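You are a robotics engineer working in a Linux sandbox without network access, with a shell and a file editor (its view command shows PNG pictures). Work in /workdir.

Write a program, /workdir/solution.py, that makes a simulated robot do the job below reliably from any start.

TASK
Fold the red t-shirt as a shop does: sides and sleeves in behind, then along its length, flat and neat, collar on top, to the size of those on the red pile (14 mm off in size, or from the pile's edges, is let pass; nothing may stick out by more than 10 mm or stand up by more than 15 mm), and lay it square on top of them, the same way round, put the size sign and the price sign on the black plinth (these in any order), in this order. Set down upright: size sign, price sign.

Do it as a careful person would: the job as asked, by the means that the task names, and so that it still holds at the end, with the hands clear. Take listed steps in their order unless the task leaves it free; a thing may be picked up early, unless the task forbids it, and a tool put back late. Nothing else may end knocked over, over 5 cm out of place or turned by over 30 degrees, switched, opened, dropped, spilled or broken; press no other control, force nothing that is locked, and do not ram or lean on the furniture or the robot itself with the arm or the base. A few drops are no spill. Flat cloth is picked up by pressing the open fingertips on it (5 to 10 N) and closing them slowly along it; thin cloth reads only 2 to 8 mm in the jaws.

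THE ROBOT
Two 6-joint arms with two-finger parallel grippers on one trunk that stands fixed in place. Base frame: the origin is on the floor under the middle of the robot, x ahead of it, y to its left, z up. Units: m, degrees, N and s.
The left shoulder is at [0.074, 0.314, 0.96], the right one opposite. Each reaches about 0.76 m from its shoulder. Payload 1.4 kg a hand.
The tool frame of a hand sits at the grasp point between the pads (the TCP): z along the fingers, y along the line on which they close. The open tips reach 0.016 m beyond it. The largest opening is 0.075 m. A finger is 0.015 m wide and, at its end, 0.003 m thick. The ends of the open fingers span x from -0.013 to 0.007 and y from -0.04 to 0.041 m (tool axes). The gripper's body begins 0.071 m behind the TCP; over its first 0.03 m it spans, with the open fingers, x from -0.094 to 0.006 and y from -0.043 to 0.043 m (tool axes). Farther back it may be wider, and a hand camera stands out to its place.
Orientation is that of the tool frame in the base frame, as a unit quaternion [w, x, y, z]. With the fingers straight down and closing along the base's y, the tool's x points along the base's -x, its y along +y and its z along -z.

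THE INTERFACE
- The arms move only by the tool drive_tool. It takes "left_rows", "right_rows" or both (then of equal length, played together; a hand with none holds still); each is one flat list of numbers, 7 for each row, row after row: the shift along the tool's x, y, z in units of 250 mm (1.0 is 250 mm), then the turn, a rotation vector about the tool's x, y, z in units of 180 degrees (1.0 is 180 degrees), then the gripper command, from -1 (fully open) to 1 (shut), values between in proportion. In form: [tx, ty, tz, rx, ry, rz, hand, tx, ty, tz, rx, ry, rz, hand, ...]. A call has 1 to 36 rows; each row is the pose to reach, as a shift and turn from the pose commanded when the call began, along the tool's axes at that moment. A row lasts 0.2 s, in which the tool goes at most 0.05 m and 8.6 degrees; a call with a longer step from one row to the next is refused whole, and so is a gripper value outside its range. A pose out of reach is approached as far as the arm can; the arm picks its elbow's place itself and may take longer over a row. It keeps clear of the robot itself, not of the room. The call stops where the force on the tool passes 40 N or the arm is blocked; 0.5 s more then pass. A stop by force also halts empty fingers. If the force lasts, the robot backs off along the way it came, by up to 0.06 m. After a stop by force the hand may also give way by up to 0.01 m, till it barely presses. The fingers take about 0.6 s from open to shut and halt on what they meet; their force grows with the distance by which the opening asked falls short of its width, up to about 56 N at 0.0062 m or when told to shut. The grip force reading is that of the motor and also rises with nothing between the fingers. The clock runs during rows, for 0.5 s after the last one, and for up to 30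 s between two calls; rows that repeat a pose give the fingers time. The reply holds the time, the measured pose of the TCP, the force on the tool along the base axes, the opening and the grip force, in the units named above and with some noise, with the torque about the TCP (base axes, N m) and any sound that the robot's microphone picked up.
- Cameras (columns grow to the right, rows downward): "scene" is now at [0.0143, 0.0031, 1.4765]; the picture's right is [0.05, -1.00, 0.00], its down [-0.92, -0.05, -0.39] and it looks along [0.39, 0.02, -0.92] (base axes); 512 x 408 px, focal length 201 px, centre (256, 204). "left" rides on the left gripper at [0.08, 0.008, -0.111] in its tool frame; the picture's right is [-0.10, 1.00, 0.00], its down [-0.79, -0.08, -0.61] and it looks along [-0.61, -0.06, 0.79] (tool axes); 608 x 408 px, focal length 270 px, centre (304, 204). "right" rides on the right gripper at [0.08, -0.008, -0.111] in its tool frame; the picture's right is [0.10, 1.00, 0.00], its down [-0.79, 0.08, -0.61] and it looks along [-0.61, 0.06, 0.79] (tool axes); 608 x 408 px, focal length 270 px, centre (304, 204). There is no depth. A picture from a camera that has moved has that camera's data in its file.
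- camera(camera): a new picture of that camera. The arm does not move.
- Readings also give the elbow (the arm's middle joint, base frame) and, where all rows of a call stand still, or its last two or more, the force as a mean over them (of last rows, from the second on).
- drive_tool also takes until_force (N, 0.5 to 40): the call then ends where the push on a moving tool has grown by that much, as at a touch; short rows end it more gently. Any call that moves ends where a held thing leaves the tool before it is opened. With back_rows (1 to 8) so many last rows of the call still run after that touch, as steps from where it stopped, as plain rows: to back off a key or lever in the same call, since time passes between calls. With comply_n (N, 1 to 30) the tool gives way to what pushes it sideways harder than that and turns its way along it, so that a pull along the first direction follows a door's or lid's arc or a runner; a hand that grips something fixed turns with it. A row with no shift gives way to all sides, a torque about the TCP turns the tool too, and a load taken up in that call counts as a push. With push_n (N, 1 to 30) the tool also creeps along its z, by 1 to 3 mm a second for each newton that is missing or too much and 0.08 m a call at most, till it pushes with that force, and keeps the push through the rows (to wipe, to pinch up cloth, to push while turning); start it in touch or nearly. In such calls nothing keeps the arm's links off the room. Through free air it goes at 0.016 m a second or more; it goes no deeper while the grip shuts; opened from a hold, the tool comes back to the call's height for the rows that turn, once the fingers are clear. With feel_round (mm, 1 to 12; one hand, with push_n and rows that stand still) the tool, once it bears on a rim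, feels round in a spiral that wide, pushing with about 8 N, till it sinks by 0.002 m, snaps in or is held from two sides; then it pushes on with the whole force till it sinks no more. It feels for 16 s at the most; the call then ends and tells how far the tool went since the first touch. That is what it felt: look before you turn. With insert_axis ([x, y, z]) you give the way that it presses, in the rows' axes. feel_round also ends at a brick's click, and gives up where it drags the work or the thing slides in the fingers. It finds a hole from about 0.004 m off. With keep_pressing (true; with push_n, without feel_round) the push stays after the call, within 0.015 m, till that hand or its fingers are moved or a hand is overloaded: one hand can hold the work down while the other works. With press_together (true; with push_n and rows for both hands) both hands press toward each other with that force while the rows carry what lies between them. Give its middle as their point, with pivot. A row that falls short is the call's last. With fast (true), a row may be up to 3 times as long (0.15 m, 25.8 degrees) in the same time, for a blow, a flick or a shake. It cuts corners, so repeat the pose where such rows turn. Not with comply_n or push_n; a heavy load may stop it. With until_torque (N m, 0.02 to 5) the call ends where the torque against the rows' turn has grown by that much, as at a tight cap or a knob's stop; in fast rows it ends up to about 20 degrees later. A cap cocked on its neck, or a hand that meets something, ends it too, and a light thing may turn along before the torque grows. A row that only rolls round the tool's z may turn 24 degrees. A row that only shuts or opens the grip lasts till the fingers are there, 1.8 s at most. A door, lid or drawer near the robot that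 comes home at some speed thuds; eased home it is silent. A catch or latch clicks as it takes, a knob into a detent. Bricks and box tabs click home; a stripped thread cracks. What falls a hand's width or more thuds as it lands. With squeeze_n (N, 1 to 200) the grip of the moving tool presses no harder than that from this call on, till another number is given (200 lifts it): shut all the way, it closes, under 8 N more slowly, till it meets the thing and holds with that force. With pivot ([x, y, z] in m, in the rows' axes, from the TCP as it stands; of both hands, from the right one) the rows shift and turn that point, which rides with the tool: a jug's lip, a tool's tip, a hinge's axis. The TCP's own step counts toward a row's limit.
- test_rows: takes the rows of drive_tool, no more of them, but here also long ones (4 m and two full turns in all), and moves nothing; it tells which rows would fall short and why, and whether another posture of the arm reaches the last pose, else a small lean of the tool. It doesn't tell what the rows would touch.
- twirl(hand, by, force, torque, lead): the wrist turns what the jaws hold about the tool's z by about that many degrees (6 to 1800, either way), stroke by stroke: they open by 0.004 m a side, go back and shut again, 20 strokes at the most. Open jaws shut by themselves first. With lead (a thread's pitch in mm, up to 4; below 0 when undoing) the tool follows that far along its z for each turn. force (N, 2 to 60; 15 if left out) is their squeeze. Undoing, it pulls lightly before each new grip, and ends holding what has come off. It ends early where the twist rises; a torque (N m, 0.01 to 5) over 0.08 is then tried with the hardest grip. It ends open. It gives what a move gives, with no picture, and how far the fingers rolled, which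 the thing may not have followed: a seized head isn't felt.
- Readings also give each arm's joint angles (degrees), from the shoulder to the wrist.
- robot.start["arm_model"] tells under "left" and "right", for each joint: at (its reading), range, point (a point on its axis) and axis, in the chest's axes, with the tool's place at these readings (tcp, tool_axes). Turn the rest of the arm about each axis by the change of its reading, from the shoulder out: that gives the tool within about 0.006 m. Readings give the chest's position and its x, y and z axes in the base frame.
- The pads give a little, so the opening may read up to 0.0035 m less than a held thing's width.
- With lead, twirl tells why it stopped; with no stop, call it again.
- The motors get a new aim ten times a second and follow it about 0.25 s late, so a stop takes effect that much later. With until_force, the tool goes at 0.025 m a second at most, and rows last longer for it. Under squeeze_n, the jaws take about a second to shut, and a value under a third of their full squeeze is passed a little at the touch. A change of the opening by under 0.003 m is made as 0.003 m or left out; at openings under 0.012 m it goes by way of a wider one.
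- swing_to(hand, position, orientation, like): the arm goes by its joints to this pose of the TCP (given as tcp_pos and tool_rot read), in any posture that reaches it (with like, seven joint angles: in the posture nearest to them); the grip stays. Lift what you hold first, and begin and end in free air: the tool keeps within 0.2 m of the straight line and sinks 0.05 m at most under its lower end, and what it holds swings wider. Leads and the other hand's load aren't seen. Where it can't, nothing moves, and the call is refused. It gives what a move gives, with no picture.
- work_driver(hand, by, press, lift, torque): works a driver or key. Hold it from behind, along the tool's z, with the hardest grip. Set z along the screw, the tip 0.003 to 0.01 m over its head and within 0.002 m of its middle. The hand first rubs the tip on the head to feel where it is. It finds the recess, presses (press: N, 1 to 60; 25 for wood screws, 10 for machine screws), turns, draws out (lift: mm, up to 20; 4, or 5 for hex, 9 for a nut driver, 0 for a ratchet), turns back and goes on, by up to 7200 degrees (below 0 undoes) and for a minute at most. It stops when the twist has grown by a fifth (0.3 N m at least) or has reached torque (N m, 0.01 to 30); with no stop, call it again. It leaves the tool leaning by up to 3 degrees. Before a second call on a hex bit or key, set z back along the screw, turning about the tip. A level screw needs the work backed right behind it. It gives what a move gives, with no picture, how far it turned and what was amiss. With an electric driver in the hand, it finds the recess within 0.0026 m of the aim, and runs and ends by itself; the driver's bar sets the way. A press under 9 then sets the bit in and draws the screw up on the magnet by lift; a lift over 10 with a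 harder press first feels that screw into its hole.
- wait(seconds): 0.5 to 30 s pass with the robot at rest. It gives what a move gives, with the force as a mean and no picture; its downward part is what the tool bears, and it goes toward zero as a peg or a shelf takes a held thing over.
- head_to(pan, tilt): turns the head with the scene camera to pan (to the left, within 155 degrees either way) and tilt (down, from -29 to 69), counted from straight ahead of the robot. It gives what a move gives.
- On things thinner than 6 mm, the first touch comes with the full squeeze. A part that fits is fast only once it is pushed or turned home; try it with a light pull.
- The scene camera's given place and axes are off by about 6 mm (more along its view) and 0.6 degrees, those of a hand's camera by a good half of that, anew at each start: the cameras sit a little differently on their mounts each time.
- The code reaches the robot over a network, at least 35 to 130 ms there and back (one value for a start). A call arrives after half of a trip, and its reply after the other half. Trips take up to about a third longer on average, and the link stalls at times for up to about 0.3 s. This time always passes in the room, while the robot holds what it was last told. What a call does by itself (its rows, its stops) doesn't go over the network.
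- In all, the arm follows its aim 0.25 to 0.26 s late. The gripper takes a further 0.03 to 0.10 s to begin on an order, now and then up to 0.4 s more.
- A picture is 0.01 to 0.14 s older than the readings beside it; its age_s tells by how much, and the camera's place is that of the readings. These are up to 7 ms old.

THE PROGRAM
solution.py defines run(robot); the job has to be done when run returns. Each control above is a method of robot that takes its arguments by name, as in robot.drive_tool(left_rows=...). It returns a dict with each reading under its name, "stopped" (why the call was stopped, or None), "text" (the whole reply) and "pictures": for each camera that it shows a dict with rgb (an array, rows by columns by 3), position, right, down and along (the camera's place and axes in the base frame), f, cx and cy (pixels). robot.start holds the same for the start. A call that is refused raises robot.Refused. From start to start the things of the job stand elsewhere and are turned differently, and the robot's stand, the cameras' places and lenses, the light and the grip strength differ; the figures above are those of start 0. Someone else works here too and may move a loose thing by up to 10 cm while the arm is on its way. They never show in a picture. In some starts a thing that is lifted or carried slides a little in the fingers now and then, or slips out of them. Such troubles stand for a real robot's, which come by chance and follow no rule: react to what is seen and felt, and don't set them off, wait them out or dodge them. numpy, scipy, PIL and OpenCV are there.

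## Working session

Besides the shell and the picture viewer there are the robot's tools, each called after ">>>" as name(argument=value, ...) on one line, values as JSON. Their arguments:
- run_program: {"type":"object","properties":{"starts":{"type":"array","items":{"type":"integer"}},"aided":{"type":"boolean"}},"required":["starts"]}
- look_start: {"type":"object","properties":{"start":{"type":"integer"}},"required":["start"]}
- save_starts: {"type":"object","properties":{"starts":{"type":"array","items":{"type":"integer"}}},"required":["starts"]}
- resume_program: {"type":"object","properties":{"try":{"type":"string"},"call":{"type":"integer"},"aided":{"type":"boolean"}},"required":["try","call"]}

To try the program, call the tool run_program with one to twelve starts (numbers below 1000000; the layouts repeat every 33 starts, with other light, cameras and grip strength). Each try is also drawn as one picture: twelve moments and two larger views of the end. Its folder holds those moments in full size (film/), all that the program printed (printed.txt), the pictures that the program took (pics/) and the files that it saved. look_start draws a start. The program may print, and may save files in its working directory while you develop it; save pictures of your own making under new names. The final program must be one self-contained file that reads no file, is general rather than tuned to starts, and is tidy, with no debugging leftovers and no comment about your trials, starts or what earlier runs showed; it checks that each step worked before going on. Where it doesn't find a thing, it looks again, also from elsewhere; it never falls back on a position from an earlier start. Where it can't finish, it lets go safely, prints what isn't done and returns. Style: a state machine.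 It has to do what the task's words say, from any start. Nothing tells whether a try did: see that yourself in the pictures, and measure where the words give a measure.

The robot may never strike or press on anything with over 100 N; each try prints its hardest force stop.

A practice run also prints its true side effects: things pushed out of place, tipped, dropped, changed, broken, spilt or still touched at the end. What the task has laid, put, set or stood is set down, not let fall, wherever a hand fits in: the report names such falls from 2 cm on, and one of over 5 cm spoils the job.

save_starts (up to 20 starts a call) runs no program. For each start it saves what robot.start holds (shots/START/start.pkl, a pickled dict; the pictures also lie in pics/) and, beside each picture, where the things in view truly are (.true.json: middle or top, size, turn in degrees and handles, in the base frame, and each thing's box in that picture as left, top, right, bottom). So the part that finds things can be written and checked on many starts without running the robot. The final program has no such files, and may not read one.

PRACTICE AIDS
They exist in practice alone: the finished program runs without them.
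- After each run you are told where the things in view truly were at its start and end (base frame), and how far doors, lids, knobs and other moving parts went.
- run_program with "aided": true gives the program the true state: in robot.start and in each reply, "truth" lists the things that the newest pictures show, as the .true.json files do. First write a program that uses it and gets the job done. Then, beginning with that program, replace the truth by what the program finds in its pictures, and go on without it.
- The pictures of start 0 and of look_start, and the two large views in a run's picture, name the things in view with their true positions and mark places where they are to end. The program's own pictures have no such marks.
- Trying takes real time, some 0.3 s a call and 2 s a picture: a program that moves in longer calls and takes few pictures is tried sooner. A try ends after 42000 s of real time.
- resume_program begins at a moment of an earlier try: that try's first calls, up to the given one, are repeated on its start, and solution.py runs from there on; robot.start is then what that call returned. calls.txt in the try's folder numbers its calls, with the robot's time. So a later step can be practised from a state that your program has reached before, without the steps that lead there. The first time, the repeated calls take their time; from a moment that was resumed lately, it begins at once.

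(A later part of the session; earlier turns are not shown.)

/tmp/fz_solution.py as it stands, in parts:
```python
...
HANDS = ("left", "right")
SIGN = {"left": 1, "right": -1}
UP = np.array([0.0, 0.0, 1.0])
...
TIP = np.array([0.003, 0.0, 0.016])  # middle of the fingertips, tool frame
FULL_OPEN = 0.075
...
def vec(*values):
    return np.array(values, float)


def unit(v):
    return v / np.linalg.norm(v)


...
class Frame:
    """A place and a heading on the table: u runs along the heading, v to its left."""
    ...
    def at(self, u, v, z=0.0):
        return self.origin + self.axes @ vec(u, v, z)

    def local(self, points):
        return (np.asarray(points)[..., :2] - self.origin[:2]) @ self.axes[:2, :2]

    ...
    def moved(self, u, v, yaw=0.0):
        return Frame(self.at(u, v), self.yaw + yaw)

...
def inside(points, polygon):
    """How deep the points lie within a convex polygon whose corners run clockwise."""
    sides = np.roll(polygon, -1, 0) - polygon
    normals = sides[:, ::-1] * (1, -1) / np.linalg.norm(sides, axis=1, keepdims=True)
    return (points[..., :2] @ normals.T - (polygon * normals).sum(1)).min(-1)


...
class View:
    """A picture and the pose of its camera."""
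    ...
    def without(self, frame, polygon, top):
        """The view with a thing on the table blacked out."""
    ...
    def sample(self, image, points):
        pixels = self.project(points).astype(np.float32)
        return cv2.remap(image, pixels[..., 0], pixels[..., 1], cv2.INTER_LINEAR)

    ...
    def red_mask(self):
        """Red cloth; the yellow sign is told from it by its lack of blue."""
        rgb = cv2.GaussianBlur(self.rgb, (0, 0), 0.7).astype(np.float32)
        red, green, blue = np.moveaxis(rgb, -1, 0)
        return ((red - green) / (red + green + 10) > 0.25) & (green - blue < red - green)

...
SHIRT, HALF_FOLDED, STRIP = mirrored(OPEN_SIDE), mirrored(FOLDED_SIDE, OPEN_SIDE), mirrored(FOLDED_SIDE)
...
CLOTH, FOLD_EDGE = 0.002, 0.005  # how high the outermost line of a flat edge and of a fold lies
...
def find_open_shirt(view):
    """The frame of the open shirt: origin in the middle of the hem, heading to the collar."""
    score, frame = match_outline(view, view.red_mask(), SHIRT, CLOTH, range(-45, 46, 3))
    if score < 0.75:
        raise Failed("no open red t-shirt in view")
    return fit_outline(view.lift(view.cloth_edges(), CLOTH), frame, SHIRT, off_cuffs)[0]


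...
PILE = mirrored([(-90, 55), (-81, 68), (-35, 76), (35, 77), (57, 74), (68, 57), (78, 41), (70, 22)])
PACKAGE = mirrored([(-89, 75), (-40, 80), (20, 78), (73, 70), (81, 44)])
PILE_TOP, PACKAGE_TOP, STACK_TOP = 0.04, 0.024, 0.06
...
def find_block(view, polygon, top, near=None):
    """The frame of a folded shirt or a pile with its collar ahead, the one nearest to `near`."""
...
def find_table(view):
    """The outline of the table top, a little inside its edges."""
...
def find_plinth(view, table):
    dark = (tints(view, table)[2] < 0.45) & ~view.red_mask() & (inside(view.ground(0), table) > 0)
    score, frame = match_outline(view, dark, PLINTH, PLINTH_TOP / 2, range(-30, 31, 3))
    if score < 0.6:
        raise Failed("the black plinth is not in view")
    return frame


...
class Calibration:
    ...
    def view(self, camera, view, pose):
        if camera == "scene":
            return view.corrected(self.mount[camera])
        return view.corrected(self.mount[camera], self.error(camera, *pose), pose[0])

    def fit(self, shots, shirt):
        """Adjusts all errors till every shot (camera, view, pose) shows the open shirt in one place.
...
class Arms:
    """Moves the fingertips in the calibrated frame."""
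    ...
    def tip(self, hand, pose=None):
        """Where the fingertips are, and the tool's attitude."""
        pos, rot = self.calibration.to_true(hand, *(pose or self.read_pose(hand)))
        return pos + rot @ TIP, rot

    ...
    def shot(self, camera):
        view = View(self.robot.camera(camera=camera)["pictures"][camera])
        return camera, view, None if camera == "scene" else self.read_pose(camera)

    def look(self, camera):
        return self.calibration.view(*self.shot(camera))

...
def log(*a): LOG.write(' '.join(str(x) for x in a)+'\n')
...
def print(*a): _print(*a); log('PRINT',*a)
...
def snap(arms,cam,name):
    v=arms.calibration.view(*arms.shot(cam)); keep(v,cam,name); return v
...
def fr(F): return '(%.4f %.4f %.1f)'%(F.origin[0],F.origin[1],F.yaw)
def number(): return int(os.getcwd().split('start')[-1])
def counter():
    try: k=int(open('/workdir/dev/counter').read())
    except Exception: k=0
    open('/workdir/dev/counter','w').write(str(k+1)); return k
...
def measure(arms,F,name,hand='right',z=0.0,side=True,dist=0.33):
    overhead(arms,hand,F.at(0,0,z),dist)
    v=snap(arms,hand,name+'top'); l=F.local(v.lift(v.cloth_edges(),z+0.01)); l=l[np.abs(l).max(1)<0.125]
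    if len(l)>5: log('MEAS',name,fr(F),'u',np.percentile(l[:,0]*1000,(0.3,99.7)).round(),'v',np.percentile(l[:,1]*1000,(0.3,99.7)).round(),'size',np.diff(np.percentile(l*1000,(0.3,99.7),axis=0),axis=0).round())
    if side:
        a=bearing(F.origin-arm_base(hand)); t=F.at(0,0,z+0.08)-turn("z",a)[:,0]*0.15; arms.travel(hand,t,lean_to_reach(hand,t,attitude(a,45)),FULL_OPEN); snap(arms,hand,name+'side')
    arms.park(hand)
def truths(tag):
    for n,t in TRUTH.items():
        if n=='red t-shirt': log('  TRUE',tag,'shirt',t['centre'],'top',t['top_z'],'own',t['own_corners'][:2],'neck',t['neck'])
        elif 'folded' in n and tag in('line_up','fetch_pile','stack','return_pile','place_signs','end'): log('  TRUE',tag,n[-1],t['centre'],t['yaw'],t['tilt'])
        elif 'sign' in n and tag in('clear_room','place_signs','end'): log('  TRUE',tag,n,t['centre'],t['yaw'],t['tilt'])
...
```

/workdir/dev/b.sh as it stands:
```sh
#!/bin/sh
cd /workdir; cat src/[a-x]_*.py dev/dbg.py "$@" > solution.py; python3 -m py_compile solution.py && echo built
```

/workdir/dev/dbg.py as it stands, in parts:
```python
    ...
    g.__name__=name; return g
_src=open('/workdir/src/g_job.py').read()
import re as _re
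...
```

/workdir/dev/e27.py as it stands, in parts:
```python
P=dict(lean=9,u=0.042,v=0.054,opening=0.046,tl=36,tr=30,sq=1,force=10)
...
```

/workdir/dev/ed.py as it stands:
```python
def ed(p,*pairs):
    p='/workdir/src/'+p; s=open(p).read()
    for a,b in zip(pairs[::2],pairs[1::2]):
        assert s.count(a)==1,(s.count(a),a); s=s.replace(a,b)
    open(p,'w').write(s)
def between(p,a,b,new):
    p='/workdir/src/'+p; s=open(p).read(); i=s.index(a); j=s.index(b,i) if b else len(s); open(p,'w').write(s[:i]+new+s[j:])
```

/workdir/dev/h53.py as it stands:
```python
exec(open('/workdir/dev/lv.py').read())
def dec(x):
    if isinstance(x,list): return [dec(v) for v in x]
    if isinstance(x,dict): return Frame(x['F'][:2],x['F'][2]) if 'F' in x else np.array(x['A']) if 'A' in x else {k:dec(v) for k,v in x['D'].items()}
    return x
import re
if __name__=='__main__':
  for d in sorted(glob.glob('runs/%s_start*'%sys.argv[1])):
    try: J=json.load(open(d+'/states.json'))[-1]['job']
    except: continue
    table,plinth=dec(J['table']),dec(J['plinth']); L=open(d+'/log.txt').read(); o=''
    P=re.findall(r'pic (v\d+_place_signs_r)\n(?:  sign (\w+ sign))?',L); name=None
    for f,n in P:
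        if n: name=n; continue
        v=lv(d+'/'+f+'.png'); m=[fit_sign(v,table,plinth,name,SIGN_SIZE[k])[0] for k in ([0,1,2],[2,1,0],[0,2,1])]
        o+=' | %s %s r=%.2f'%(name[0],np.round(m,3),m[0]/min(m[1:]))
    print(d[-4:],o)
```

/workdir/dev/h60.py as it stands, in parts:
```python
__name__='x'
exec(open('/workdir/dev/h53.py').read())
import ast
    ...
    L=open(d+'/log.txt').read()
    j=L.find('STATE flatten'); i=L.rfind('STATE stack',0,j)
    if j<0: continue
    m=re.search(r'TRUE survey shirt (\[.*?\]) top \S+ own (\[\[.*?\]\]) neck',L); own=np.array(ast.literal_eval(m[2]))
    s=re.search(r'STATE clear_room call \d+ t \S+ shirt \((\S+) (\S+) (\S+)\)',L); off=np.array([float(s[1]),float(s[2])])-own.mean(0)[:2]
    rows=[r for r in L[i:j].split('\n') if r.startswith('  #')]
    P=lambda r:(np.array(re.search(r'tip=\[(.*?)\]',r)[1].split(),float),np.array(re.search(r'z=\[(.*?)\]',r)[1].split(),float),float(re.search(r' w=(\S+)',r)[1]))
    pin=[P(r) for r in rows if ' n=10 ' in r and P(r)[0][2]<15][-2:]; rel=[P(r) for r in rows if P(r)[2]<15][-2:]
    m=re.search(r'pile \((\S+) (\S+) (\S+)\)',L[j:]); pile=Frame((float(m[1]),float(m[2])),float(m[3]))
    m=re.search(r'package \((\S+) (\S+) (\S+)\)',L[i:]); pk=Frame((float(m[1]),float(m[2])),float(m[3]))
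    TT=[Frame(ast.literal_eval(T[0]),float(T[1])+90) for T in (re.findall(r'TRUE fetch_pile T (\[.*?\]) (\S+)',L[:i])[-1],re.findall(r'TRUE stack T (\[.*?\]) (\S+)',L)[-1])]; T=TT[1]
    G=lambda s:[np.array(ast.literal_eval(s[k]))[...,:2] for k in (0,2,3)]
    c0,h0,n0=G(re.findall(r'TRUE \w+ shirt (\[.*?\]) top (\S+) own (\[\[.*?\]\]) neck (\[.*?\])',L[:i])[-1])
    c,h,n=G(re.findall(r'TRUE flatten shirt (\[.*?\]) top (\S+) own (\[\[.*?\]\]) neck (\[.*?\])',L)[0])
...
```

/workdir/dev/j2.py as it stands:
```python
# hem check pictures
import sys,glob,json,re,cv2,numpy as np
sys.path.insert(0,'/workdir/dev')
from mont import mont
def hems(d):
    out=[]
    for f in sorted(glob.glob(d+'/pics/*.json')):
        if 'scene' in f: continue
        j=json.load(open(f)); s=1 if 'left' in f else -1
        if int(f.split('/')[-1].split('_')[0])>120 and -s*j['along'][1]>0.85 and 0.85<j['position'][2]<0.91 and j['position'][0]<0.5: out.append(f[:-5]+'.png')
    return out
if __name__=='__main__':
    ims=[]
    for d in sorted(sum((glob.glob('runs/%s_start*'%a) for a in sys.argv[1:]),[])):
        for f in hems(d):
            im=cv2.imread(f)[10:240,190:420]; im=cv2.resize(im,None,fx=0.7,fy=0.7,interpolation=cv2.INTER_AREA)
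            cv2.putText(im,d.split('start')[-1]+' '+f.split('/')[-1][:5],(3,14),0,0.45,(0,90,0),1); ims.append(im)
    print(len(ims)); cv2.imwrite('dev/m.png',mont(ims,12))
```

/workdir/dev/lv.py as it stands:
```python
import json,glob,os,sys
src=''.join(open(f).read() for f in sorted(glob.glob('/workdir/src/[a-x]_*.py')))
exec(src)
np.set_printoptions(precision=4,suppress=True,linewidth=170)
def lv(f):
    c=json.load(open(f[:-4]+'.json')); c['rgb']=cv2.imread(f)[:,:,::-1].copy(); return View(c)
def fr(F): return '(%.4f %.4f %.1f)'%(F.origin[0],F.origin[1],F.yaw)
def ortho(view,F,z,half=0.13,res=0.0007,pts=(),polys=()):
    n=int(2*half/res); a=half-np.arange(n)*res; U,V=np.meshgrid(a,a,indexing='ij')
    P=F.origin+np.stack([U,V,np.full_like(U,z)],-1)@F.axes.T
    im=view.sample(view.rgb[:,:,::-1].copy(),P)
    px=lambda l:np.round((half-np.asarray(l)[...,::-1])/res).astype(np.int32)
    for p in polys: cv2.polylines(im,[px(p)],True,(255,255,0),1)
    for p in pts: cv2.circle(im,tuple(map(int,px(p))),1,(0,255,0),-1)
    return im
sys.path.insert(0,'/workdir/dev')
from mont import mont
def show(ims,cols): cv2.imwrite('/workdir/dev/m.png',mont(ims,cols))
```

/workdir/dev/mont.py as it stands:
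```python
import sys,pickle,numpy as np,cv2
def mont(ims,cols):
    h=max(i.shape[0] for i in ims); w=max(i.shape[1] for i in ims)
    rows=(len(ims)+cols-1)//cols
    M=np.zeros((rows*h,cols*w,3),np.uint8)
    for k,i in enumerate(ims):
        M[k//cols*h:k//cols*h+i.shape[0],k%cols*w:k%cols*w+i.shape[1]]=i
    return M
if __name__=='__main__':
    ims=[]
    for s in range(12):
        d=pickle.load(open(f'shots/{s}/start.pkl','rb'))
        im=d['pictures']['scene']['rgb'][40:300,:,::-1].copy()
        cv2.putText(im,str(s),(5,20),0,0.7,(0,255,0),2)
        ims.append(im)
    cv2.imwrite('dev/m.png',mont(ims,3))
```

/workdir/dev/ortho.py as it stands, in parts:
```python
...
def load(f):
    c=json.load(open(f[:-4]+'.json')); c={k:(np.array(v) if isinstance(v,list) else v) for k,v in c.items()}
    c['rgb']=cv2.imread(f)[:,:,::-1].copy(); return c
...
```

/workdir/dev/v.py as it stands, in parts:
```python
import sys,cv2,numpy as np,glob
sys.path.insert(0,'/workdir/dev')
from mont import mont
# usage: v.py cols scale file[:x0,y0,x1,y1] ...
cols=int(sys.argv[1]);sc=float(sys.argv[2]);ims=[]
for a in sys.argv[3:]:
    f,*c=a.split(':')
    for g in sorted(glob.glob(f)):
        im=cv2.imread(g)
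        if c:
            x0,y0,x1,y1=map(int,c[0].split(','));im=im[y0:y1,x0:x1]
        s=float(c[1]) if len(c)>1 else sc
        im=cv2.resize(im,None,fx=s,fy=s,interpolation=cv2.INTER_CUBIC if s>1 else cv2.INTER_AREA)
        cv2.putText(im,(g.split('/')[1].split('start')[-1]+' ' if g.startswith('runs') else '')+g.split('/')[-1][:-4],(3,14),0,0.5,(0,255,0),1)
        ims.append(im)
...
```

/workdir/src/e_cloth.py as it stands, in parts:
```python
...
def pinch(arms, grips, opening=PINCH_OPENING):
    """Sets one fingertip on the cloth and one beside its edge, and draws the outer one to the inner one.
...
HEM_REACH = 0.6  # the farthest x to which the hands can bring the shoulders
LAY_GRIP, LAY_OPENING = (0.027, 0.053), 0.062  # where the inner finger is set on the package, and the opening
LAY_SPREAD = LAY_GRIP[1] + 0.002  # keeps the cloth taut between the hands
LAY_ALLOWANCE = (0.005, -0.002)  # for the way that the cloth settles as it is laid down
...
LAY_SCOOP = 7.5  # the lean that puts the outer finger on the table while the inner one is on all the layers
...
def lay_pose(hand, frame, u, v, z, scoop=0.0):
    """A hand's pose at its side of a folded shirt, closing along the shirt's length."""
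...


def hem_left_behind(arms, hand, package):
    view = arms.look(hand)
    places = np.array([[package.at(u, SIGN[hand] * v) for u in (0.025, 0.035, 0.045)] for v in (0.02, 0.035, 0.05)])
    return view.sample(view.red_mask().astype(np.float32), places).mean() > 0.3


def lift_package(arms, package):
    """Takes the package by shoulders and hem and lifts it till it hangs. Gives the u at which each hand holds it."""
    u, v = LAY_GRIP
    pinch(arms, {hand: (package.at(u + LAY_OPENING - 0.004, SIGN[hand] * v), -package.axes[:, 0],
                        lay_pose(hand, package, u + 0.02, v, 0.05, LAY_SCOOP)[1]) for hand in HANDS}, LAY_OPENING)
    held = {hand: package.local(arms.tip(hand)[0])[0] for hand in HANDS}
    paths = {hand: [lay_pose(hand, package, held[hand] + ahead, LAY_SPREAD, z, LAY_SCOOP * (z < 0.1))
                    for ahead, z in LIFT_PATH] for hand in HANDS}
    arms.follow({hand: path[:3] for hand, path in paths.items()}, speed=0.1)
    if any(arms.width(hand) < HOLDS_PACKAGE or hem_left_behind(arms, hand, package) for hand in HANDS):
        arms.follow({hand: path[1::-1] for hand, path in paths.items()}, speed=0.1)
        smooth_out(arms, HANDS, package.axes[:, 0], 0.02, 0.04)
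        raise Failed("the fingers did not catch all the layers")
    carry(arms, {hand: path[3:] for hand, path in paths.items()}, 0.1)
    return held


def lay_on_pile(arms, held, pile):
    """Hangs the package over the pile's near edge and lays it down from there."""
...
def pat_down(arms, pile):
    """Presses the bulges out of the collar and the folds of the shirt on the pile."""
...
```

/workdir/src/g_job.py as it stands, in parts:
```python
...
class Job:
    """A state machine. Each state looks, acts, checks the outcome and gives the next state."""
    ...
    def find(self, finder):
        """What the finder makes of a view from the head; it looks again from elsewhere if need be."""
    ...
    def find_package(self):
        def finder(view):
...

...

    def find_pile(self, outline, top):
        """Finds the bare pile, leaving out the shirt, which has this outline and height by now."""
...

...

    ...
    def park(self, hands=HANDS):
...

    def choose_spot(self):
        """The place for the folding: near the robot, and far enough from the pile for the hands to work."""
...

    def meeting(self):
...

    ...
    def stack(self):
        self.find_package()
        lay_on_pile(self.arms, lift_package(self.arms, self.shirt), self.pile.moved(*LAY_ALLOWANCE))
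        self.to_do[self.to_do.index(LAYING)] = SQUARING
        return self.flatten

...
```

```bash
cd /workdir && cat > dev/pc.py <<'E'
# picture number -> call number
import sys,glob
d=glob.glob('/workdir/runs/'+sys.argv[1])[0]
c=[l.split() for l in open(d+'/calls.txt') if l.split()[-1]=='camera']
p=[f.split('/')[-1][:-4] for f in sorted(glob.glob(d+'/pics/*.png'))][3:]
print(len(c),len(p),' '.join('%s=%s'%(b,a[0]) for a,b in zip(c,p) if int(b[:3])>=int(sys.argv[2]) and int(b[:3])<=int(sys.argv[3])))
E
python3 dev/pc.py 071_start10032 200 260; python3 dev/pc.py 071_start10003 190 230;  python3 dev/pc.py 071_start10012 270 300; python3 dev/pc.py 071_start10030 200 230
cat > dev/rec.py <<'E'
def load_view(f):
    j=json.load(open(f[:-4]+'.json')); j['rgb']=cv2.imread(f)[:,:,::-1]; return View(j)
def recover(job,run):
    """state of a try of the final build, from its pictures"""
    a=job.arms; fs=sorted(glob.glob('/workdir/runs/%s_start%d/pics/*.png'%(run,number())))[3:]
    mounts={}
    for h in HANDS:
        _,v,(p,R)=a.shot(h); mounts[h]=(R.T@(v.origin-p),R.T@v.axes)
    shots=[]
    for f in fs[1:18]:
        cam=f.split('_')[-1][:-4]; v=load_view(f)
        if cam=='scene': shots.append((cam,v,None))
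        else:
            R=v.axes@mounts[cam][1].T; shots.append((cam,v,(v.origin-R@mounts[cam][0],R)))
    job.shirt,sh=a.calibration.fit(shots,find_open_shirt(shots[0][1])); log('shares',sh.round(2),'open',fr(job.shirt))
    v=a.calibration.view('scene',load_view(fs[18]),None)
    job.table=find_table(v); xs=np.arange(0.1,0.6,0.002); job.edge=xs[np.argmax(inside(np.column_stack([xs,0*xs]),job.table)>0)]
    job.plinth=find_plinth(v,job.table); job.pile=find_block(v.without(job.shirt,SHIRT,CLOTH),PILE,PILE_TOP); job.choose_spot(); job.home=job.pile
    job.open=job.shirt
E
cat > dev/e34.py <<'E'
HEM0={10032:((0.392,-0.109),(0.387,0.16)),10003:((0.374,-0.135),(0.358,0.134)),10030:((0.32,-0.097),(0.335,0.172))}
def tr(job,tag,P):
    off=job.open.origin[:2]-np.mean(HEM0[number()],0)
    t=TRUTH['red t-shirt']; L=lambda p:(P.local(np.array(p)[...,:2]+off)*1000).round().ravel()
    log('RES',tag,'mid',L(t['centre']),'neck',L(t['neck']),'top',t['top_z'],'hem',L(t['own_corners'][:2]),[round(c[2]*1000-740) for c in t['own_corners'][:2]])
def run(robot):
    job=Job(robot); recover(job,'071'); arms=job.arms; job.park()
    job.shirt=job.meeting(); job.pile=Frame((0.55,-0.12),4); job.find_pile(PACKAGE*1.05,PACKAGE_TOP); job.find_package(); P=job.shirt
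    tr(job,'start',P)
    exec(open('/workdir/dev/par').read(),globals(),locals())
E
cat > dev/par <<'E'
measure(arms,P,'pk',hand='right',side=False,dist=0.25)
_bd=Arms.bear_down
def bd(self,hands,force,_bd=_bd):
    _bd(self,hands,force)
    for h in hands: snap(self,h,'down')
Arms.bear_down=bd
try: lift_package(arms,P)
except Failed as e: log('FAIL',e)
tr(job,'lifted',P)
E
dev/b.sh dev/rec.py dev/e34.py
```

```text
74 74 201_scene=171 210_scene=179 211_scene=180 212_scene=181 219_scene=188 226_scene=195 227_scene=196 236_left=204 237_right=205 250_scene=217 258_left=225 259_right=226
68 68 193_scene=162 202_scene=170 203_scene=171 204_scene=172 211_scene=179 212_scene=180 221_left=188 222_right=189
76 76 274_scene=240 275_scene=241 276_scene=242 278_left=244 289_scene=255 290_scene=256 292_left=258
70 70 200_scene=171 201_scene=172 208_scene=179 215_scene=186 216_scene=187 224_left=194 225_right=195
built
```

>>> resume_program(try="071_start10032", call=195, aided=true)

```text
start 10032: the program ran to its end; ended at 412 s after 22 calls; force stops 0; side effects: tee pile was pushed out of place; kids tee is still touched; picture: runs/072_start10032/film.png
truly, at the start (base frame, m): red t-shirt middle [0.572, 0.029, 0.742], its own corners (two of the hem, then the upper outer ends) [[0.392, -0.109, 0.742], [0.387, 0.16, 0.745], [0.655, 0.24, 0.743], [0.663, -0.179, 0.743]], the middle of its top edge [0.732, 0.032, 0.742], 100% lying open; size sign middle [0.403, 0.256, 0.761], turned -17.0 degrees; black plinth top [0.415, -0.34, 0.755], turned -90.0 degrees; price sign middle [0.531, 0.432, 0.761], turned -111.0 degrees; folded red t-shirt middle [0.573, -0.278, 0.77], turned -105.0 degrees; folded red t-shirt middle [0.57, -0.282, 0.75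], turned -108.0 degrees
truly, at the end (base frame, m): red t-shirt middle [0.329, 0.073, 0.862], its own corners (two of the hem, then the upper outer ends) [[0.34, 0.081, 0.923], [0.335, 0.058, 0.908], [0.333, 0.112, 0.904], [0.34, 0.055, 0.859]], the middle of its top edge [0.349, 0.072, 0.916], 10% lying open; size sign middle [0.422, 0.389, 0.761], turned 1.0 degrees; black plinth top [0.415, -0.34, 0.755], turned -90.0 degrees; price sign middle [0.531, 0.432, 0.761], turned -111.0 degrees; folded red t-shirt middle [0.543, -0.123, 0.77], turned -80.0 degrees; folded red t-shirt middle [0.544, -0.119, 0.75], turned -83.0 degrees
```

>>> resume_program(try="071_start10003", call=179, aided=true)

```text
start 10003: the program ran to its end; ended at 389 s after 22 calls; force stops 0; side effects: tee pile was pushed out of place; kids tee is still touched; picture: runs/073_start10003/film.png
truly, at the start (base frame, m): red t-shirt middle [0.548, 0.011, 0.742], its own corners (two of the hem, then the upper outer ends) [[0.374, -0.135, 0.742], [0.358, 0.134, 0.745], [0.622, 0.225, 0.743], [0.649, -0.191, 0.743]], the middle of its top edge [0.708, 0.021, 0.742], 100% lying open; size sign middle [0.422, 0.242, 0.761], turned 159.0 degrees; black plinth top [0.365, -0.34, 0.755], turned -90.0 degrees; price sign middle [0.643, 0.322, 0.761], turned -140.0 degrees; folded red t-shirt middle [0.58, -0.283, 0.77], turned -81.0 degrees; folded red t-shirt middle [0.577, -0.275, 0.75], turned -83.0 degrees
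truly, at the end (base frame, m): red t-shirt middle [0.327, 0.066, 0.862], its own corners (two of the hem, then the upper outer ends) [[0.335, 0.074, 0.904], [0.336, 0.034, 0.915], [0.327, 0.119, 0.888], [0.332, 0.029, 0.908]], the middle of its top edge [0.356, 0.058, 0.915], 10% lying open; size sign middle [0.438, 0.377, 0.761], turned 179.0 degrees; black plinth top [0.365, -0.34, 0.755], turned -90.0 degrees; price sign middle [0.643, 0.322, 0.761], turned -140.0 degrees; folded red t-shirt middle [0.564, -0.137, 0.77], turned -85.0 degrees; folded red t-shirt middle [0.563, -0.136, 0.75], turned -87.0 degrees
```

```bash
cd /workdir; for r in 072_start10032 073_start10003; do grep -vE "pic|shares" runs/$r/log.txt | cut -c1-170 | tail -n +3; done; python3 dev/v.py 4 0.75 "runs/072_start10032/v0[3-7]*.png" "runs/073_start10003/v0[3-7]*.png"
```

```text
  package (0.4175 0.0721 0.8) want (0.4130 0.0700 0.0) size [170. 157.]
RES start mid [-11.   1.] neck [77.  4.] top 0.776 hem [55. 11. 40. -9.] [12, 11]
  #8 t=384.1 r n=25 tip=[367.3  74.8  90.8] d=[-5.  3. -2.] z=[ 0.17  0.   -0.99] F=[4.0, 4.4, 0.9] w=74.7 gf=0.1 wall=957   
MEAS pk (0.4175 0.0721 0.8) u [-87.  94.] v [-80.  86.] size [[181. 166.]]
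  #10 t=389.8 r n=25 tip=[ 189.4 -568.2  233.3] d=[ 1. -0. -1.] z=[ 0.02 -0.   -1.  ] F=[1.1, -2.5, 0.3] w=74.7 gf=0.1 wall=961   
  #11 t=396.1 l n=28 tip=[473.1 124.6  53. ] d=[-2. -1.  3.] z=[-0.1  -0.59 -0.8 ] F=[4.0, -0.2, -0.6] w=62.2 gf=0.1 wall=965   
  #12 t=402.4 r n=28 tip=[471.8  21.4  48.6] d=[-4.  2. -1.] z=[-0.12  0.49 -0.86] F=[6.7, 3.2, 0.3] w=61.8 gf=0.0 wall=969   
  #13 t=403.5 l n=3 tip=[472.9 123.8  11.4] d=[-2. -2.  3.] z=[-0.1  -0.59 -0.8 ] F=[-0.1, 0.1, 1.6] w=62.2 gf=0.1 wall=973   
  #13 t=403.5 r n=3 tip=[471.5  22.7   7.7] d=[-5.  3. -0.] z=[-0.12  0.5  -0.86] F=[3.6, 1.6, 1.0] w=61.8 gf=0.1 wall=973   
  #14 t=404.5 l n=2 tip=[472.9 123.9   5.4] d=[-2. -2.  6.] z=[-0.1  -0.59 -0.8 ] F=[-1.1, 0.0, 5.4] w=61.8 gf=0.0 wall=981   
  #14 t=404.5 r n=2 tip=[470.8  22.9   4.8] d=[-5.  3.  6.] z=[-0.13  0.5  -0.86] F=[3.9, 0.2, 10.0] w=61.4 gf=0.0 wall=981   
  #15 t=405.2 l n=1 tip=[473.  123.9   5.6] d=[-2. -2.  6.] z=[-0.1  -0.59 -0.8 ] F=[-1.9, 1.4, 5.1] w=62.2 gf=0.1 wall=987   
  #15 t=405.2 r n=1 tip=[470.5  23.2   4.3] d=[-6.  3.  7.] z=[-0.13  0.5  -0.86] F=[-5.2, -4.4, 11.4] w=61.4 gf=0.0 wall=987   
  #18 t=407.9 l n=10 tip=[450.5 118.5   7.2] d=[ 6. -7.  7.] z=[-0.07 -0.62 -0.78] F=[3.9, 0.6, 4.5] w=8.1 gf=9.0 wall=1026   
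  #18 t=407.9 r n=10 tip=[449.3  30.1   5.5] d=[ 4. 10.  8.] z=[-0.11  0.53 -0.84] F=[1.8, -1.0, 10.0] w=6.7 gf=44.4 wall=1026   
  #19 t=409.7 l n=6 tip=[428.1 122.4  84. ] d=[-0. -5.  2.] z=[-0.09 -0.6  -0.79] F=[4.5, -0.9, -0.9] w=5.2 gf=53.7 wall=1049   
  #19 t=409.7 r n=6 tip=[423.2  20.9  79.5] d=[-4.  4. -3.] z=[-0.13  0.51 -0.85] F=[6.0, 3.7, -1.1] w=6.3 gf=44.3 wall=1049   
  #22 t=412.1 l n=9 tip=[339.2 122.5 172.7] d=[-1. -3.  3.] z=[ 0.  -0.6 -0.8] F=[4.0, -1.5, 0.8] w=5.2 gf=54.2 wall=1074   
  #22 t=412.1 r n=9 tip=[334.8  18.1 168.2] d=[-5.  2. -2.] z=[-0.02  0.5  -0.86] F=[3.5, 3.9, 0.1] w=6.3 gf=43.8 wall=1074   
RES lifted mid [-93.   2.] neck [-73.   1.] top 0.948 hem [-80.  10. -86. -13.] [183, 168]
  package (0.4118 0.0750 -0.1) want (0.4000 0.0700 0.0) size [173. 153.]
RES start mid [-8. -2.] neck [ 82. -10.] top 0.774 hem [ 39.   7.  61. -34.] [8, 10]
  #8 t=360.7 r n=24 tip=[403.1  85.1 102.8] d=[-3.  1. -0.] z=[-0.09  0.15 -0.99] F=[3.7, 1.8, 0.5] w=74.9 gf=0.0 wall=906   
MEAS pk (0.4118 0.0750 -0.1) u [-90.  94.] v [-83.  76.] size [[184. 159.]]
  #10 t=366.2 r n=24 tip=[ 197.4 -578.2  235.4] d=[-0.  1.  1.] z=[ 0.06 -0.07 -1.  ] F=[2.4, -3.9, 2.4] w=74.9 gf=0.1 wall=910   
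  #11 t=372.5 l n=28 tip=[468.5 126.5  54.4] d=[-1. -1.  4.] z=[-0.11 -0.59 -0.8 ] F=[-6.5, 0.8, -0.4] w=61.7 gf=0.0 wall=913   
  #12 t=378.6 r n=27 tip=[466.2  21.6  49.6] d=[-3. -0. -0.] z=[-0.11  0.5  -0.86] F=[4.1, 2.3, 1.0] w=61.9 gf=0.1 wall=917   
  #13 t=379.8 l n=3 tip=[468.2 125.8  12.2] d=[-2. -2.  4.] z=[-0.11 -0.59 -0.8 ] F=[-1.1, 1.2, 2.0] w=61.7 gf=0.1 wall=922   
  #13 t=379.8 r n=3 tip=[467.   21.5   7.2] d=[-3. -0. -1.] z=[-0.11  0.49 -0.86] F=[-1.4, 0.1, 1.7] w=61.9 gf=0.3 wall=922   
  #14 t=380.8 l n=2 tip=[468.5 126.2   4.1] d=[-1. -2.  5.] z=[-0.11 -0.58 -0.8 ] F=[-7.1, 0.9, 2.9] w=61.7 gf=0.1 wall=932   
  #14 t=380.8 r n=2 tip=[465.7  23.2   4. ] d=[-4.  1.  5.] z=[-0.12  0.5  -0.86] F=[-0.7, -1.6, 9.2] w=61.9 gf=0.0 wall=932   
  #15 t=381.6 l n=1 tip=[468.1 126.3   3.8] d=[-2. -2.  5.] z=[-0.11 -0.59 -0.8 ] F=[0.8, 0.4, 2.8] w=61.7 gf=0.0 wall=938   
  #15 t=381.6 r n=1 tip=[465.2  23.7   3.6] d=[-4.  2.  7.] z=[-0.12  0.5  -0.85] F=[-0.2, -1.5, 11.1] w=61.9 gf=0.1 wall=938   
  #18 t=384.3 l n=10 tip=[443.8 120.8   7.1] d=[ 4. -6.  8.] z=[-0.09 -0.61 -0.79] F=[3.2, 0.3, 5.4] w=7.4 gf=13.2 wall=971   
  #18 t=384.3 r n=10 tip=[443.   30.6   5.3] d=[5. 8. 8.] z=[-0.1   0.53 -0.84] F=[3.6, -0.2, 10.3] w=8.9 gf=15.3 wall=971   
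  #19 t=386.1 l n=6 tip=[420.6 126.1  85.4] d=[-1. -4.  3.] z=[-0.11 -0.6  -0.79] F=[6.1, -1.3, -2.1] w=6.7 gf=10.6 wall=996   
  #19 t=386.1 r n=6 tip=[417.2  24.9  80.7] d=[-3.  5. -2.] z=[-0.12  0.51 -0.85] F=[4.0, 3.0, -0.8] w=7.9 gf=10.9 wall=996   
  #22 t=388.6 l n=9 tip=[332.6 126.7 172.2] d=[-1. -3.  2.] z=[-0.  -0.6 -0.8] F=[4.3, -0.9, 0.5] w=6.7 gf=9.9 wall=1023   
  #22 t=388.6 r n=9 tip=[329.   23.6 168.9] d=[-4.  3. -1.] z=[-0.01  0.51 -0.86] F=[5.6, 3.3, 1.2] w=7.9 gf=10.2 wall=1023   
RES lifted mid [-88.   0.] neck [-59.  -8.] top 0.946 hem [-80.   8. -79. -32.] [164, 175]
```

View /workdir/dev/m.png

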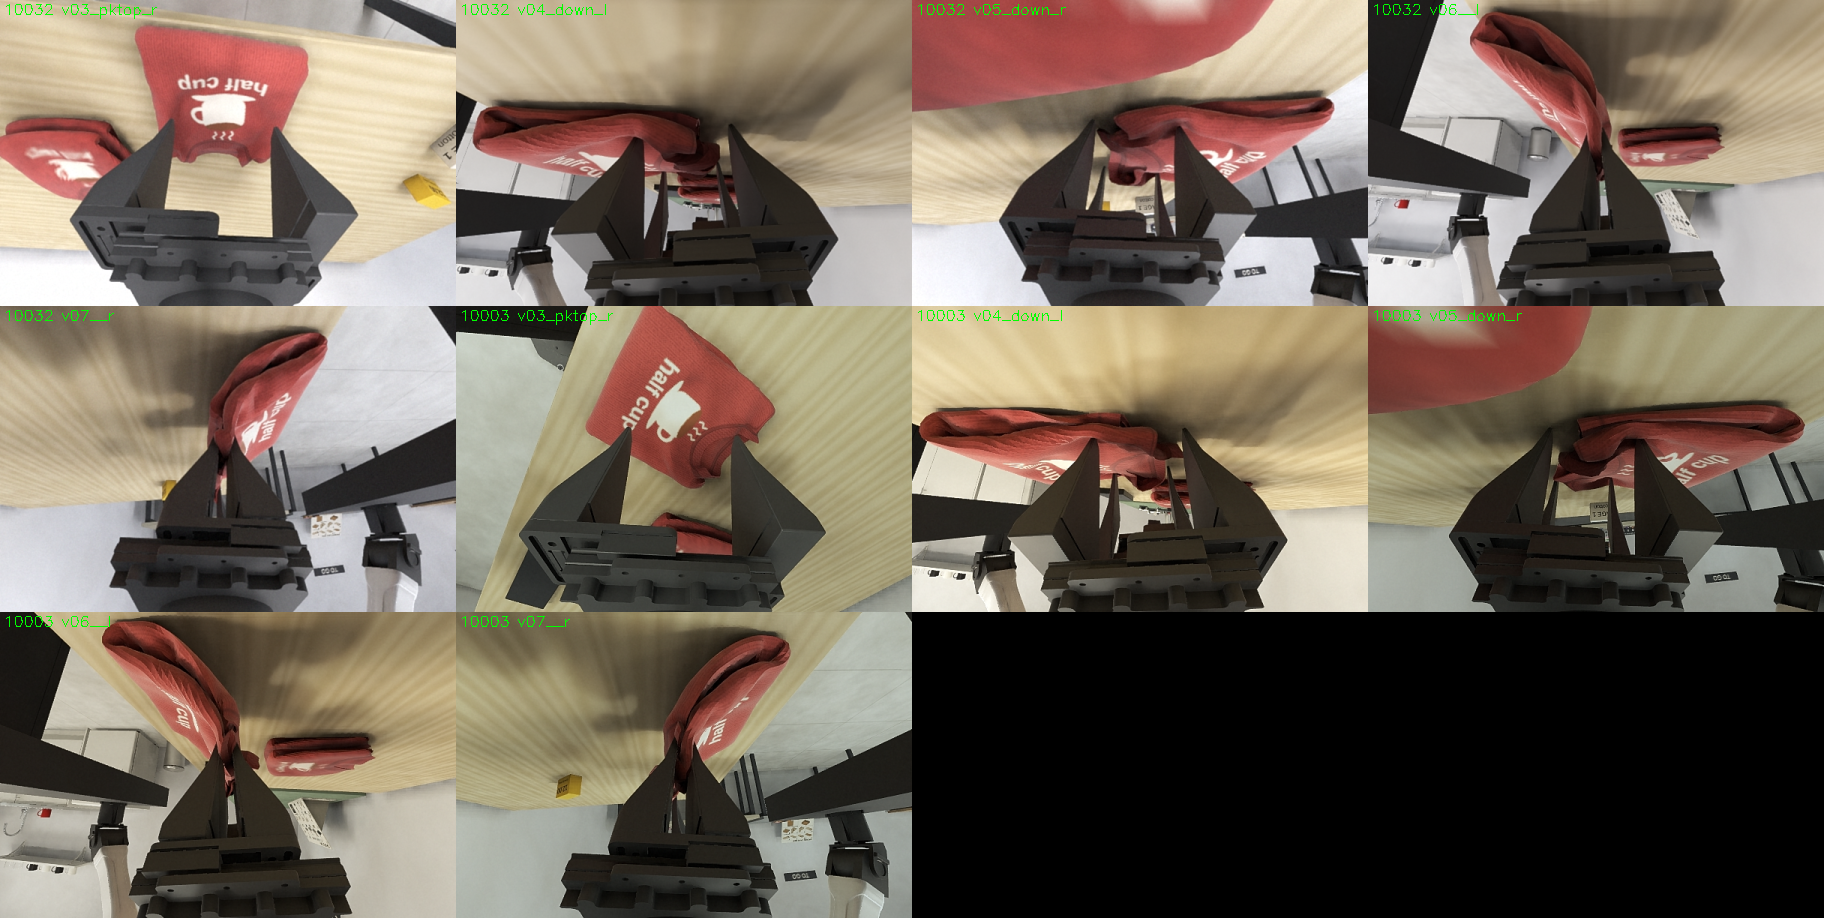

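```bash
cd /workdir && cat > dev/j3.py <<'E'
__name__='x'
exec(open('/workdir/dev/h53.py').read())
import ast
for a in sys.argv[1:]:
  out=[]
  for d in sorted(glob.glob('runs/%s_start*'%a)):
    L=open(d+'/log.txt').read()
    j=L.find('STATE flatten'); i=L.rfind('STATE stack',0,j)
    if j<0: continue
    m=re.search(r'TRUE survey shirt (\[.*?\]) top \S+ own (\[\[.*?\]\]) neck',L); own=np.array(ast.literal_eval(m[2]))
    s=re.search(r'STATE clear_room call \d+ t \S+ shirt \((\S+) (\S+) (\S+)\)',L); off=np.array([float(s[1]),float(s[2])])-own.mean(0)[:2]
    rows=[r for r in L[i:j].split('\n') if r.startswith('  #')]
    P=lambda r:(np.array(re.search(r'tip=\[(.*?)\]',r)[1].split(),float),np.array(re.search(r'z=\[(.*?)\]',r)[1].split(),float),float(re.search(r' w=(\S+)',r)[1]))
    pin=[P(r) for r in rows if re.search(' n=1[012] ',r) and P(r)[0][2]<15][-2:]
    m=re.search(r'package \((\S+) (\S+) (\S+)\)',L[i:]); pk=Frame((float(m[1]),float(m[2])),float(m[3]))
    G=lambda s:[np.array(ast.literal_eval(s[k]))[...,:2] for k in (0,2,3)]
    c0,h0,n0=G(re.findall(r'TRUE \w+ shirt (\[.*?\]) top (\S+) own (\[\[.*?\]\]) neck (\[.*?\])',L[:i])[-1])
    h=pk.local(h0+off)[:,0]*1000
    out.append('%s hem %2.0f %2.0f held %2.0f %2.0f neck %2.0f'%(d[-4:],*h,*[pk.local(p[0]/1000)[0]*1000 for p in pin],pk.local(n0+off)[0]*1000))
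  for k in range(0,len(out),4): print(a,' | '.join(out[k:k+4]))
E
python3 dev/j3.py 060 061 064 070
```

```text
060 2215 hem 46 61 held 35 33 neck 74 | 2219 hem 45 54 held 33 36 neck 80 | 2224 hem 63 60 held 34 35 neck 73 | 2225 hem 55 63 held 32 36 neck 77
060 2230 hem 53 57 held 35 36 neck 75 | 2231 hem 51 63 held 35 34 neck 77 | 2233 hem 49 46 held 34 34 neck 76 | 2234 hem 55 62 held 33 35 neck 78
060 2236 hem 56 57 held 35 33 neck 81 | 2237 hem 57 53 held 33 35 neck 76 | 2240 hem 55 50 held 35 33 neck 78 | 2242 hem 54 57 held 36 36 neck 79
061 2135 hem 60 62 held 34 34 neck 76 | 2200 hem 43 56 held 34 34 neck 64 | 2203 hem 60 62 held 33 35 neck 72 | 2230 hem 53 43 held 34 32 neck 76
061 2244 hem 63 48 held 34 35 neck 76 | 2245 hem 56 55 held 33 36 neck 78 | 2246 hem 64 51 held 36 35 neck 79 | 2247 hem 53 46 held 36 34 neck 77
061 2249 hem 52 49 held 35 35 neck 73 | 2250 hem 53 49 held 34 36 neck 76 | 2251 hem 47 56 held 35 36 neck 79 | 2253 hem 51 60 held 34 35 neck 73
064 2284 hem 60 58 held 35 35 neck 74 | 2287 hem 63 69 held 34 34 neck 53 | 2288 hem 48 64 held 35 34 neck 77 | 2289 hem 50 45 held 35 34 neck 77
064 2292 hem 56 55 held 34 36 neck 74 | 2293 hem 60 50 held 37 34 neck 74 | 2294 hem 63 53 held 35 34 neck 74 | 2295 hem 61 67 held 34 35 neck 79
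064 2296 hem 55 58 held 35 36 neck 75 | 2304 hem 55 55 held 34 35 neck 78 | 2307 hem 49 65 held 35 36 neck 75 | 2309 hem 59 36 held 35 34 neck 75
070 2310 hem 66 46 held 35 34 neck 80 | 2314 hem 52 63 held 35 34 neck 79 | 2318 hem 53 46 held 33 33 neck 78 | 2323 hem 57 62 held 36 35 neck 65
070 2324 hem 52 58 held 34 35 neck 78 | 2330 hem 62 52 held 34 36 neck 75 | 2331 hem 51 53 held 35 34 neck 78 | 2332 hem 53 50 held 34 33 neck 80
070 2334 hem 55 43 held 33 35 neck 78 | 2335 hem 55 62 held 35 36 neck 79 | 2338 hem 54 52 held 35 34 neck 77 | 2341 hem 49 52 held 35 36 neck 83
```

```bash
cd /workdir && cat > dev/j4.py <<'E'
import sys,glob,json
sys.path.insert(0,'/workdir/dev')
exec(''.join(open(f).read() for f in sorted(glob.glob('/workdir/src/[ab]_*.py'))))
from j2 import hems
A=np.arange(0,0.051,0.005); D=np.arange(0.0,0.071,0.01)
S={}
for d in sorted(sum((glob.glob('runs/%s_start*'%a) for a in sys.argv[1:]),[])):
    for f in hems(d):
        j=json.load(open(f[:-4]+'.json')); j['rgb']=cv2.imread(f)[:,:,::-1]; v=View(j); s=1 if 'left' in f else -1
        M=Rotation.from_matrix(np.column_stack([(-0.1*s,1,0),(-0.79,-0.08*s,-0.61),(-0.61,-0.06*s,0.79)])).as_matrix()
        R=v.axes@M.T; tip=v.origin+R@(TIP-vec(0.08,0.008*s,-0.111)); ax=unit(s*R[:,1]*(1,1,0))
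        assert ax[0]>0.8
        P=tip+A[None,:,None]*ax-D[:,None,None]*UP
        S[d.split('start')[-1]+' '+f.split('/')[-1][:5]]=v.sample(v.red_mask().astype(np.float32),P)
bad=['10003 221_l','10032 237_r','10032 259_r','10030 225_r','10032 236_l','10032 258_l','10003 222_r']
np.set_printoptions(linewidth=200)
print('good counts'); print(np.sum([m>0.5 for k,m in S.items() if k not in bad],0),len(S))
for r in range(len(D)): print('   '.join(''.join('#' if x>0.5 else '.' for x in S[k][r]) for k in bad))
sc=sorted(((m[2:5,3:6].mean().round(2),k) for k,m in S.items()),reverse=True); print([(float('%.2f'%a),b) for a,b in sc[:14]])
E
python3 dev/j4.py 060 061 064 070 071
```

```text
good counts
[[106  78  84  55  42  44  43  44  47  47  45]
 [108 102  82  23   3   0   0   0   0   0   0]
 [107  83  31   7   0   0   0   0   0   0   0]
 [ 80  39   9   1   0   0   0   0   0   0   0]
 [ 37  10   1   0   0   0   0   0   0   0   0]
 [  9   0   0   0   0   0   0   0   0   0   0]
 [  0   0   0   0   0   0   0   0   0   0   0]
 [  0   0   0   0   0   0   0   0   0   0   0]] 122
#.#########   ##.####....   #######....   ##.........   #.#########   #.#...#####   #..###.....
#.##.##....   #########..   ########...   #.#........   ########...   #####......   ###........
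#######....   ##########.   #########..   ###........   #########..   ######.....   ###........
######.....   ##########.   ##.########   ##.........   ######.....   #########..   ###........
####.......   ##########.   #########..   ...........   #..........   ###..#.....   #..........
###........   ########...   #######....   ...........   ...........   ...........   ...........
##.........   #######....   #####......   ...........   ...........   ...........   ...........
#..........   ####.......   ###........   ...........   ...........   ...........   ...........
[(1.0, '10032 259_r'), (1.0, '10032 237_r'), (0.76, '10032 258_l'), (0.74, '10003 221_l'), (0.6, '10032 236_l'), (0.22, '2244 230_r'), (0.11, '2324 252_l'), (0.11, '2318 266_r'), (0.11, '2233 252_l'), (0.11, '2230 255_r'), (0.11, '2219 262_r'), (0.1, '2230 256_r'), (0.0, '2341 226_r'), (0.0, '2341 225_l')]
```

```bash
cd /workdir && python3 - <<'E'
exec(open('/workdir/dev/ed.py').read())
ed('e_cloth.py',
'''LAY_GRIP, LAY_OPENING = (0.027, 0.053), 0.062  # where the inner finger is set on the package, and the opening
''','''LAY_GRIP, LAY_OPENING = (0.085, 0.053), 0.066  # where the package's edge is pinched, and the opening for it
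''',
'''def hem_left_behind(arms, hand, package):
    view = arms.look(hand)
    places = np.array([[package.at(u, SIGN[hand] * v) for u in (0.025, 0.035, 0.045)] for v in (0.02, 0.035, 0.05)])
    return view.sample(view.red_mask().astype(np.float32), places).mean() > 0.3
''','''def hem_left_behind(arms, hand, package):
    """Whether cloth hangs out ahead of the fingers, under them."""
    view = arms.look(hand)
    steps = np.array([[(ahead, 0, -down) for ahead in (0.015, 0.02, 0.025)] for down in (0.02, 0.03, 0.04)])
    return view.sample(view.red_mask().astype(np.float32), arms.tip(hand)[0] + steps @ package.axes.T).mean() > 0.4
''',
'def lift_package(arms, package):','def lift_package(arms, package, opening):',
'''    pinch(arms, {hand: (package.at(u + LAY_OPENING - 0.004, SIGN[hand] * v), -package.axes[:, 0],
                        lay_pose(hand, package, u + 0.02, v, 0.05, LAY_SCOOP)[1]) for hand in HANDS}, LAY_OPENING)
''','''    pinch(arms, {hand: (package.at(u, SIGN[hand] * v), -package.axes[:, 0],
                        lay_pose(hand, package, u - opening / 2, v, 0.05, LAY_SCOOP)[1]) for hand in HANDS}, opening)
''')
ed('g_job.py','''        lay_on_pile(self.arms, lift_package(self.arms, self.shirt), self.pile.moved(*LAY_ALLOWANCE))
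''','''        opening = LAY_OPENING if self.visits.count(self.stack) == 1 else FULL_OPEN  # wider jaws reach more of the hem
        lay_on_pile(self.arms, lift_package(self.arms, self.shirt, opening), self.pile.moved(*LAY_ALLOWANCE))
''')
E
cat > dev/par <<'E'
op=(0.066,0.075)[counter()//2%2]; log('OPEN',op)
held=lift_package(arms,P,op); log('HELD',held)
tr(job,'lifted',P)
lay_on_pile(arms,held,job.pile.moved(*LAY_ALLOWANCE)); pat_down(arms,job.pile); job.park()
measure(arms,job.pile,'final',z=0.045); tr(job,'final',job.pile); truths('end')
E
echo 0 > dev/counter; dev/b.sh dev/rec.py dev/e34.py
```

```text
built
```

>>> resume_program(try="071_start10032", call=195, aided=true)

```text
start 10032: the program ran to its end; ended at 457 s after 37 calls; force stops 0; side effects: tee pile was pushed out of place; picture: runs/074_start10032/film.png
truly, at the start (base frame, m): red t-shirt middle [0.572, 0.029, 0.742], its own corners (two of the hem, then the upper outer ends) [[0.392, -0.109, 0.742], [0.387, 0.16, 0.745], [0.655, 0.24, 0.743], [0.663, -0.179, 0.743]], the middle of its top edge [0.732, 0.032, 0.742], 100% lying open; size sign middle [0.403, 0.256, 0.761], turned -17.0 degrees; black plinth top [0.415, -0.34, 0.755], turned -90.0 degrees; price sign middle [0.531, 0.432, 0.761], turned -111.0 degrees; folded red t-shirt middle [0.573, -0.278, 0.77], turned -105.0 degrees; folded red t-shirt middle [0.57, -0.282, 0.75], turned -108.0 degrees
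truly, at the end (base frame, m): red t-shirt middle [0.537, -0.122, 0.792], its own corners (two of the hem, then the upper outer ends) [[0.6, -0.103, 0.793], [0.589, -0.126, 0.793], [0.569, -0.078, 0.794], [0.54, -0.14, 0.789]], the middle of its top edge [0.622, -0.111, 0.782], 28% lying open; size sign middle [0.422, 0.389, 0.761], turned 1.0 degrees; black plinth top [0.415, -0.34, 0.755], turned -90.0 degrees; price sign middle [0.531, 0.432, 0.761], turned -111.0 degrees
```

>>> resume_program(try="071_start10003", call=179, aided=true)

```text
start 10003: the program ran to its end; ended at 433 s after 37 calls; force stops 0; side effects: tee pile was pushed out of place; picture: runs/075_start10003/film.png
truly, at the start (base frame, m): red t-shirt middle [0.548, 0.011, 0.742], its own corners (two of the hem, then the upper outer ends) [[0.374, -0.135, 0.742], [0.358, 0.134, 0.745], [0.622, 0.225, 0.743], [0.649, -0.191, 0.743]], the middle of its top edge [0.708, 0.021, 0.742], 100% lying open; size sign middle [0.422, 0.242, 0.761], turned 159.0 degrees; black plinth top [0.365, -0.34, 0.755], turned -90.0 degrees; price sign middle [0.643, 0.322, 0.761], turned -140.0 degrees; folded red t-shirt middle [0.58, -0.283, 0.77], turned -81.0 degrees; folded red t-shirt middle [0.577, -0.275, 0.75], turned -83.0 degrees
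truly, at the end (base frame, m): red t-shirt middle [0.551, -0.142, 0.791], its own corners (two of the hem, then the upper outer ends) [[0.598, -0.132, 0.788], [0.624, -0.169, 0.791], [0.567, -0.088, 0.794], [0.598, -0.176, 0.791]], the middle of its top edge [0.643, -0.138, 0.782], 28% lying open; size sign middle [0.438, 0.377, 0.761], turned 179.0 degrees; black plinth top [0.365, -0.34, 0.755], turned -90.0 degrees; price sign middle [0.643, 0.322, 0.761], turned -140.0 degrees
```

>>> resume_program(try="071_start10032", call=195, aided=true)

```text
start 10032: the program ran to its end; ended at 455 s after 36 calls; force stops 0; side effects: tee pile was pushed out of place; picture: runs/076_start10032/film.png
truly, at the start (base frame, m): red t-shirt middle [0.572, 0.029, 0.742], its own corners (two of the hem, then the upper outer ends) [[0.392, -0.109, 0.742], [0.387, 0.16, 0.745], [0.655, 0.24, 0.743], [0.663, -0.179, 0.743]], the middle of its top edge [0.732, 0.032, 0.742], 100% lying open; size sign middle [0.403, 0.256, 0.761], turned -17.0 degrees; black plinth top [0.415, -0.34, 0.755], turned -90.0 degrees; price sign middle [0.531, 0.432, 0.761], turned -111.0 degrees; folded red t-shirt middle [0.573, -0.278, 0.77], turned -105.0 degrees; folded red t-shirt middle [0.57, -0.282, 0.75], turned -108.0 degrees
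truly, at the end (base frame, m): red t-shirt middle [0.533, -0.122, 0.792], its own corners (two of the hem, then the upper outer ends) [[0.593, -0.1, 0.792], [0.584, -0.125, 0.795], [0.564, -0.078, 0.794], [0.539, -0.141, 0.789]], the middle of its top edge [0.612, -0.109, 0.782], 27% lying open; size sign middle [0.422, 0.389, 0.761], turned 1.0 degrees; black plinth top [0.415, -0.34, 0.755], turned -90.0 degrees; price sign middle [0.531, 0.432, 0.761], turned -111.0 degrees
```

>>> resume_program(try="071_start10003", call=179, aided=true)

```text
start 10003: the program ran to its end; ended at 428 s after 36 calls; force stops 0; side effects: tee pile was pushed out of place; picture: runs/077_start10003/film.png
truly, at the start (base frame, m): red t-shirt middle [0.548, 0.011, 0.742], its own corners (two of the hem, then the upper outer ends) [[0.374, -0.135, 0.742], [0.358, 0.134, 0.745], [0.622, 0.225, 0.743], [0.649, -0.191, 0.743]], the middle of its top edge [0.708, 0.021, 0.742], 100% lying open; size sign middle [0.422, 0.242, 0.761], turned 159.0 degrees; black plinth top [0.365, -0.34, 0.755], turned -90.0 degrees; price sign middle [0.643, 0.322, 0.761], turned -140.0 degrees; folded red t-shirt middle [0.58, -0.283, 0.77], turned -81.0 degrees; folded red t-shirt middle [0.577, -0.275, 0.75], turned -83.0 degrees
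truly, at the end (base frame, m): red t-shirt middle [0.553, -0.142, 0.791], its own corners (two of the hem, then the upper outer ends) [[0.599, -0.13, 0.788], [0.623, -0.172, 0.788], [0.568, -0.089, 0.794], [0.602, -0.177, 0.792]], the middle of its top edge [0.636, -0.137, 0.782], 28% lying open; size sign middle [0.438, 0.377, 0.761], turned 179.0 degrees; black plinth top [0.365, -0.34, 0.755], turned -90.0 degrees; price sign middle [0.643, 0.322, 0.761], turned -140.0 degrees
```

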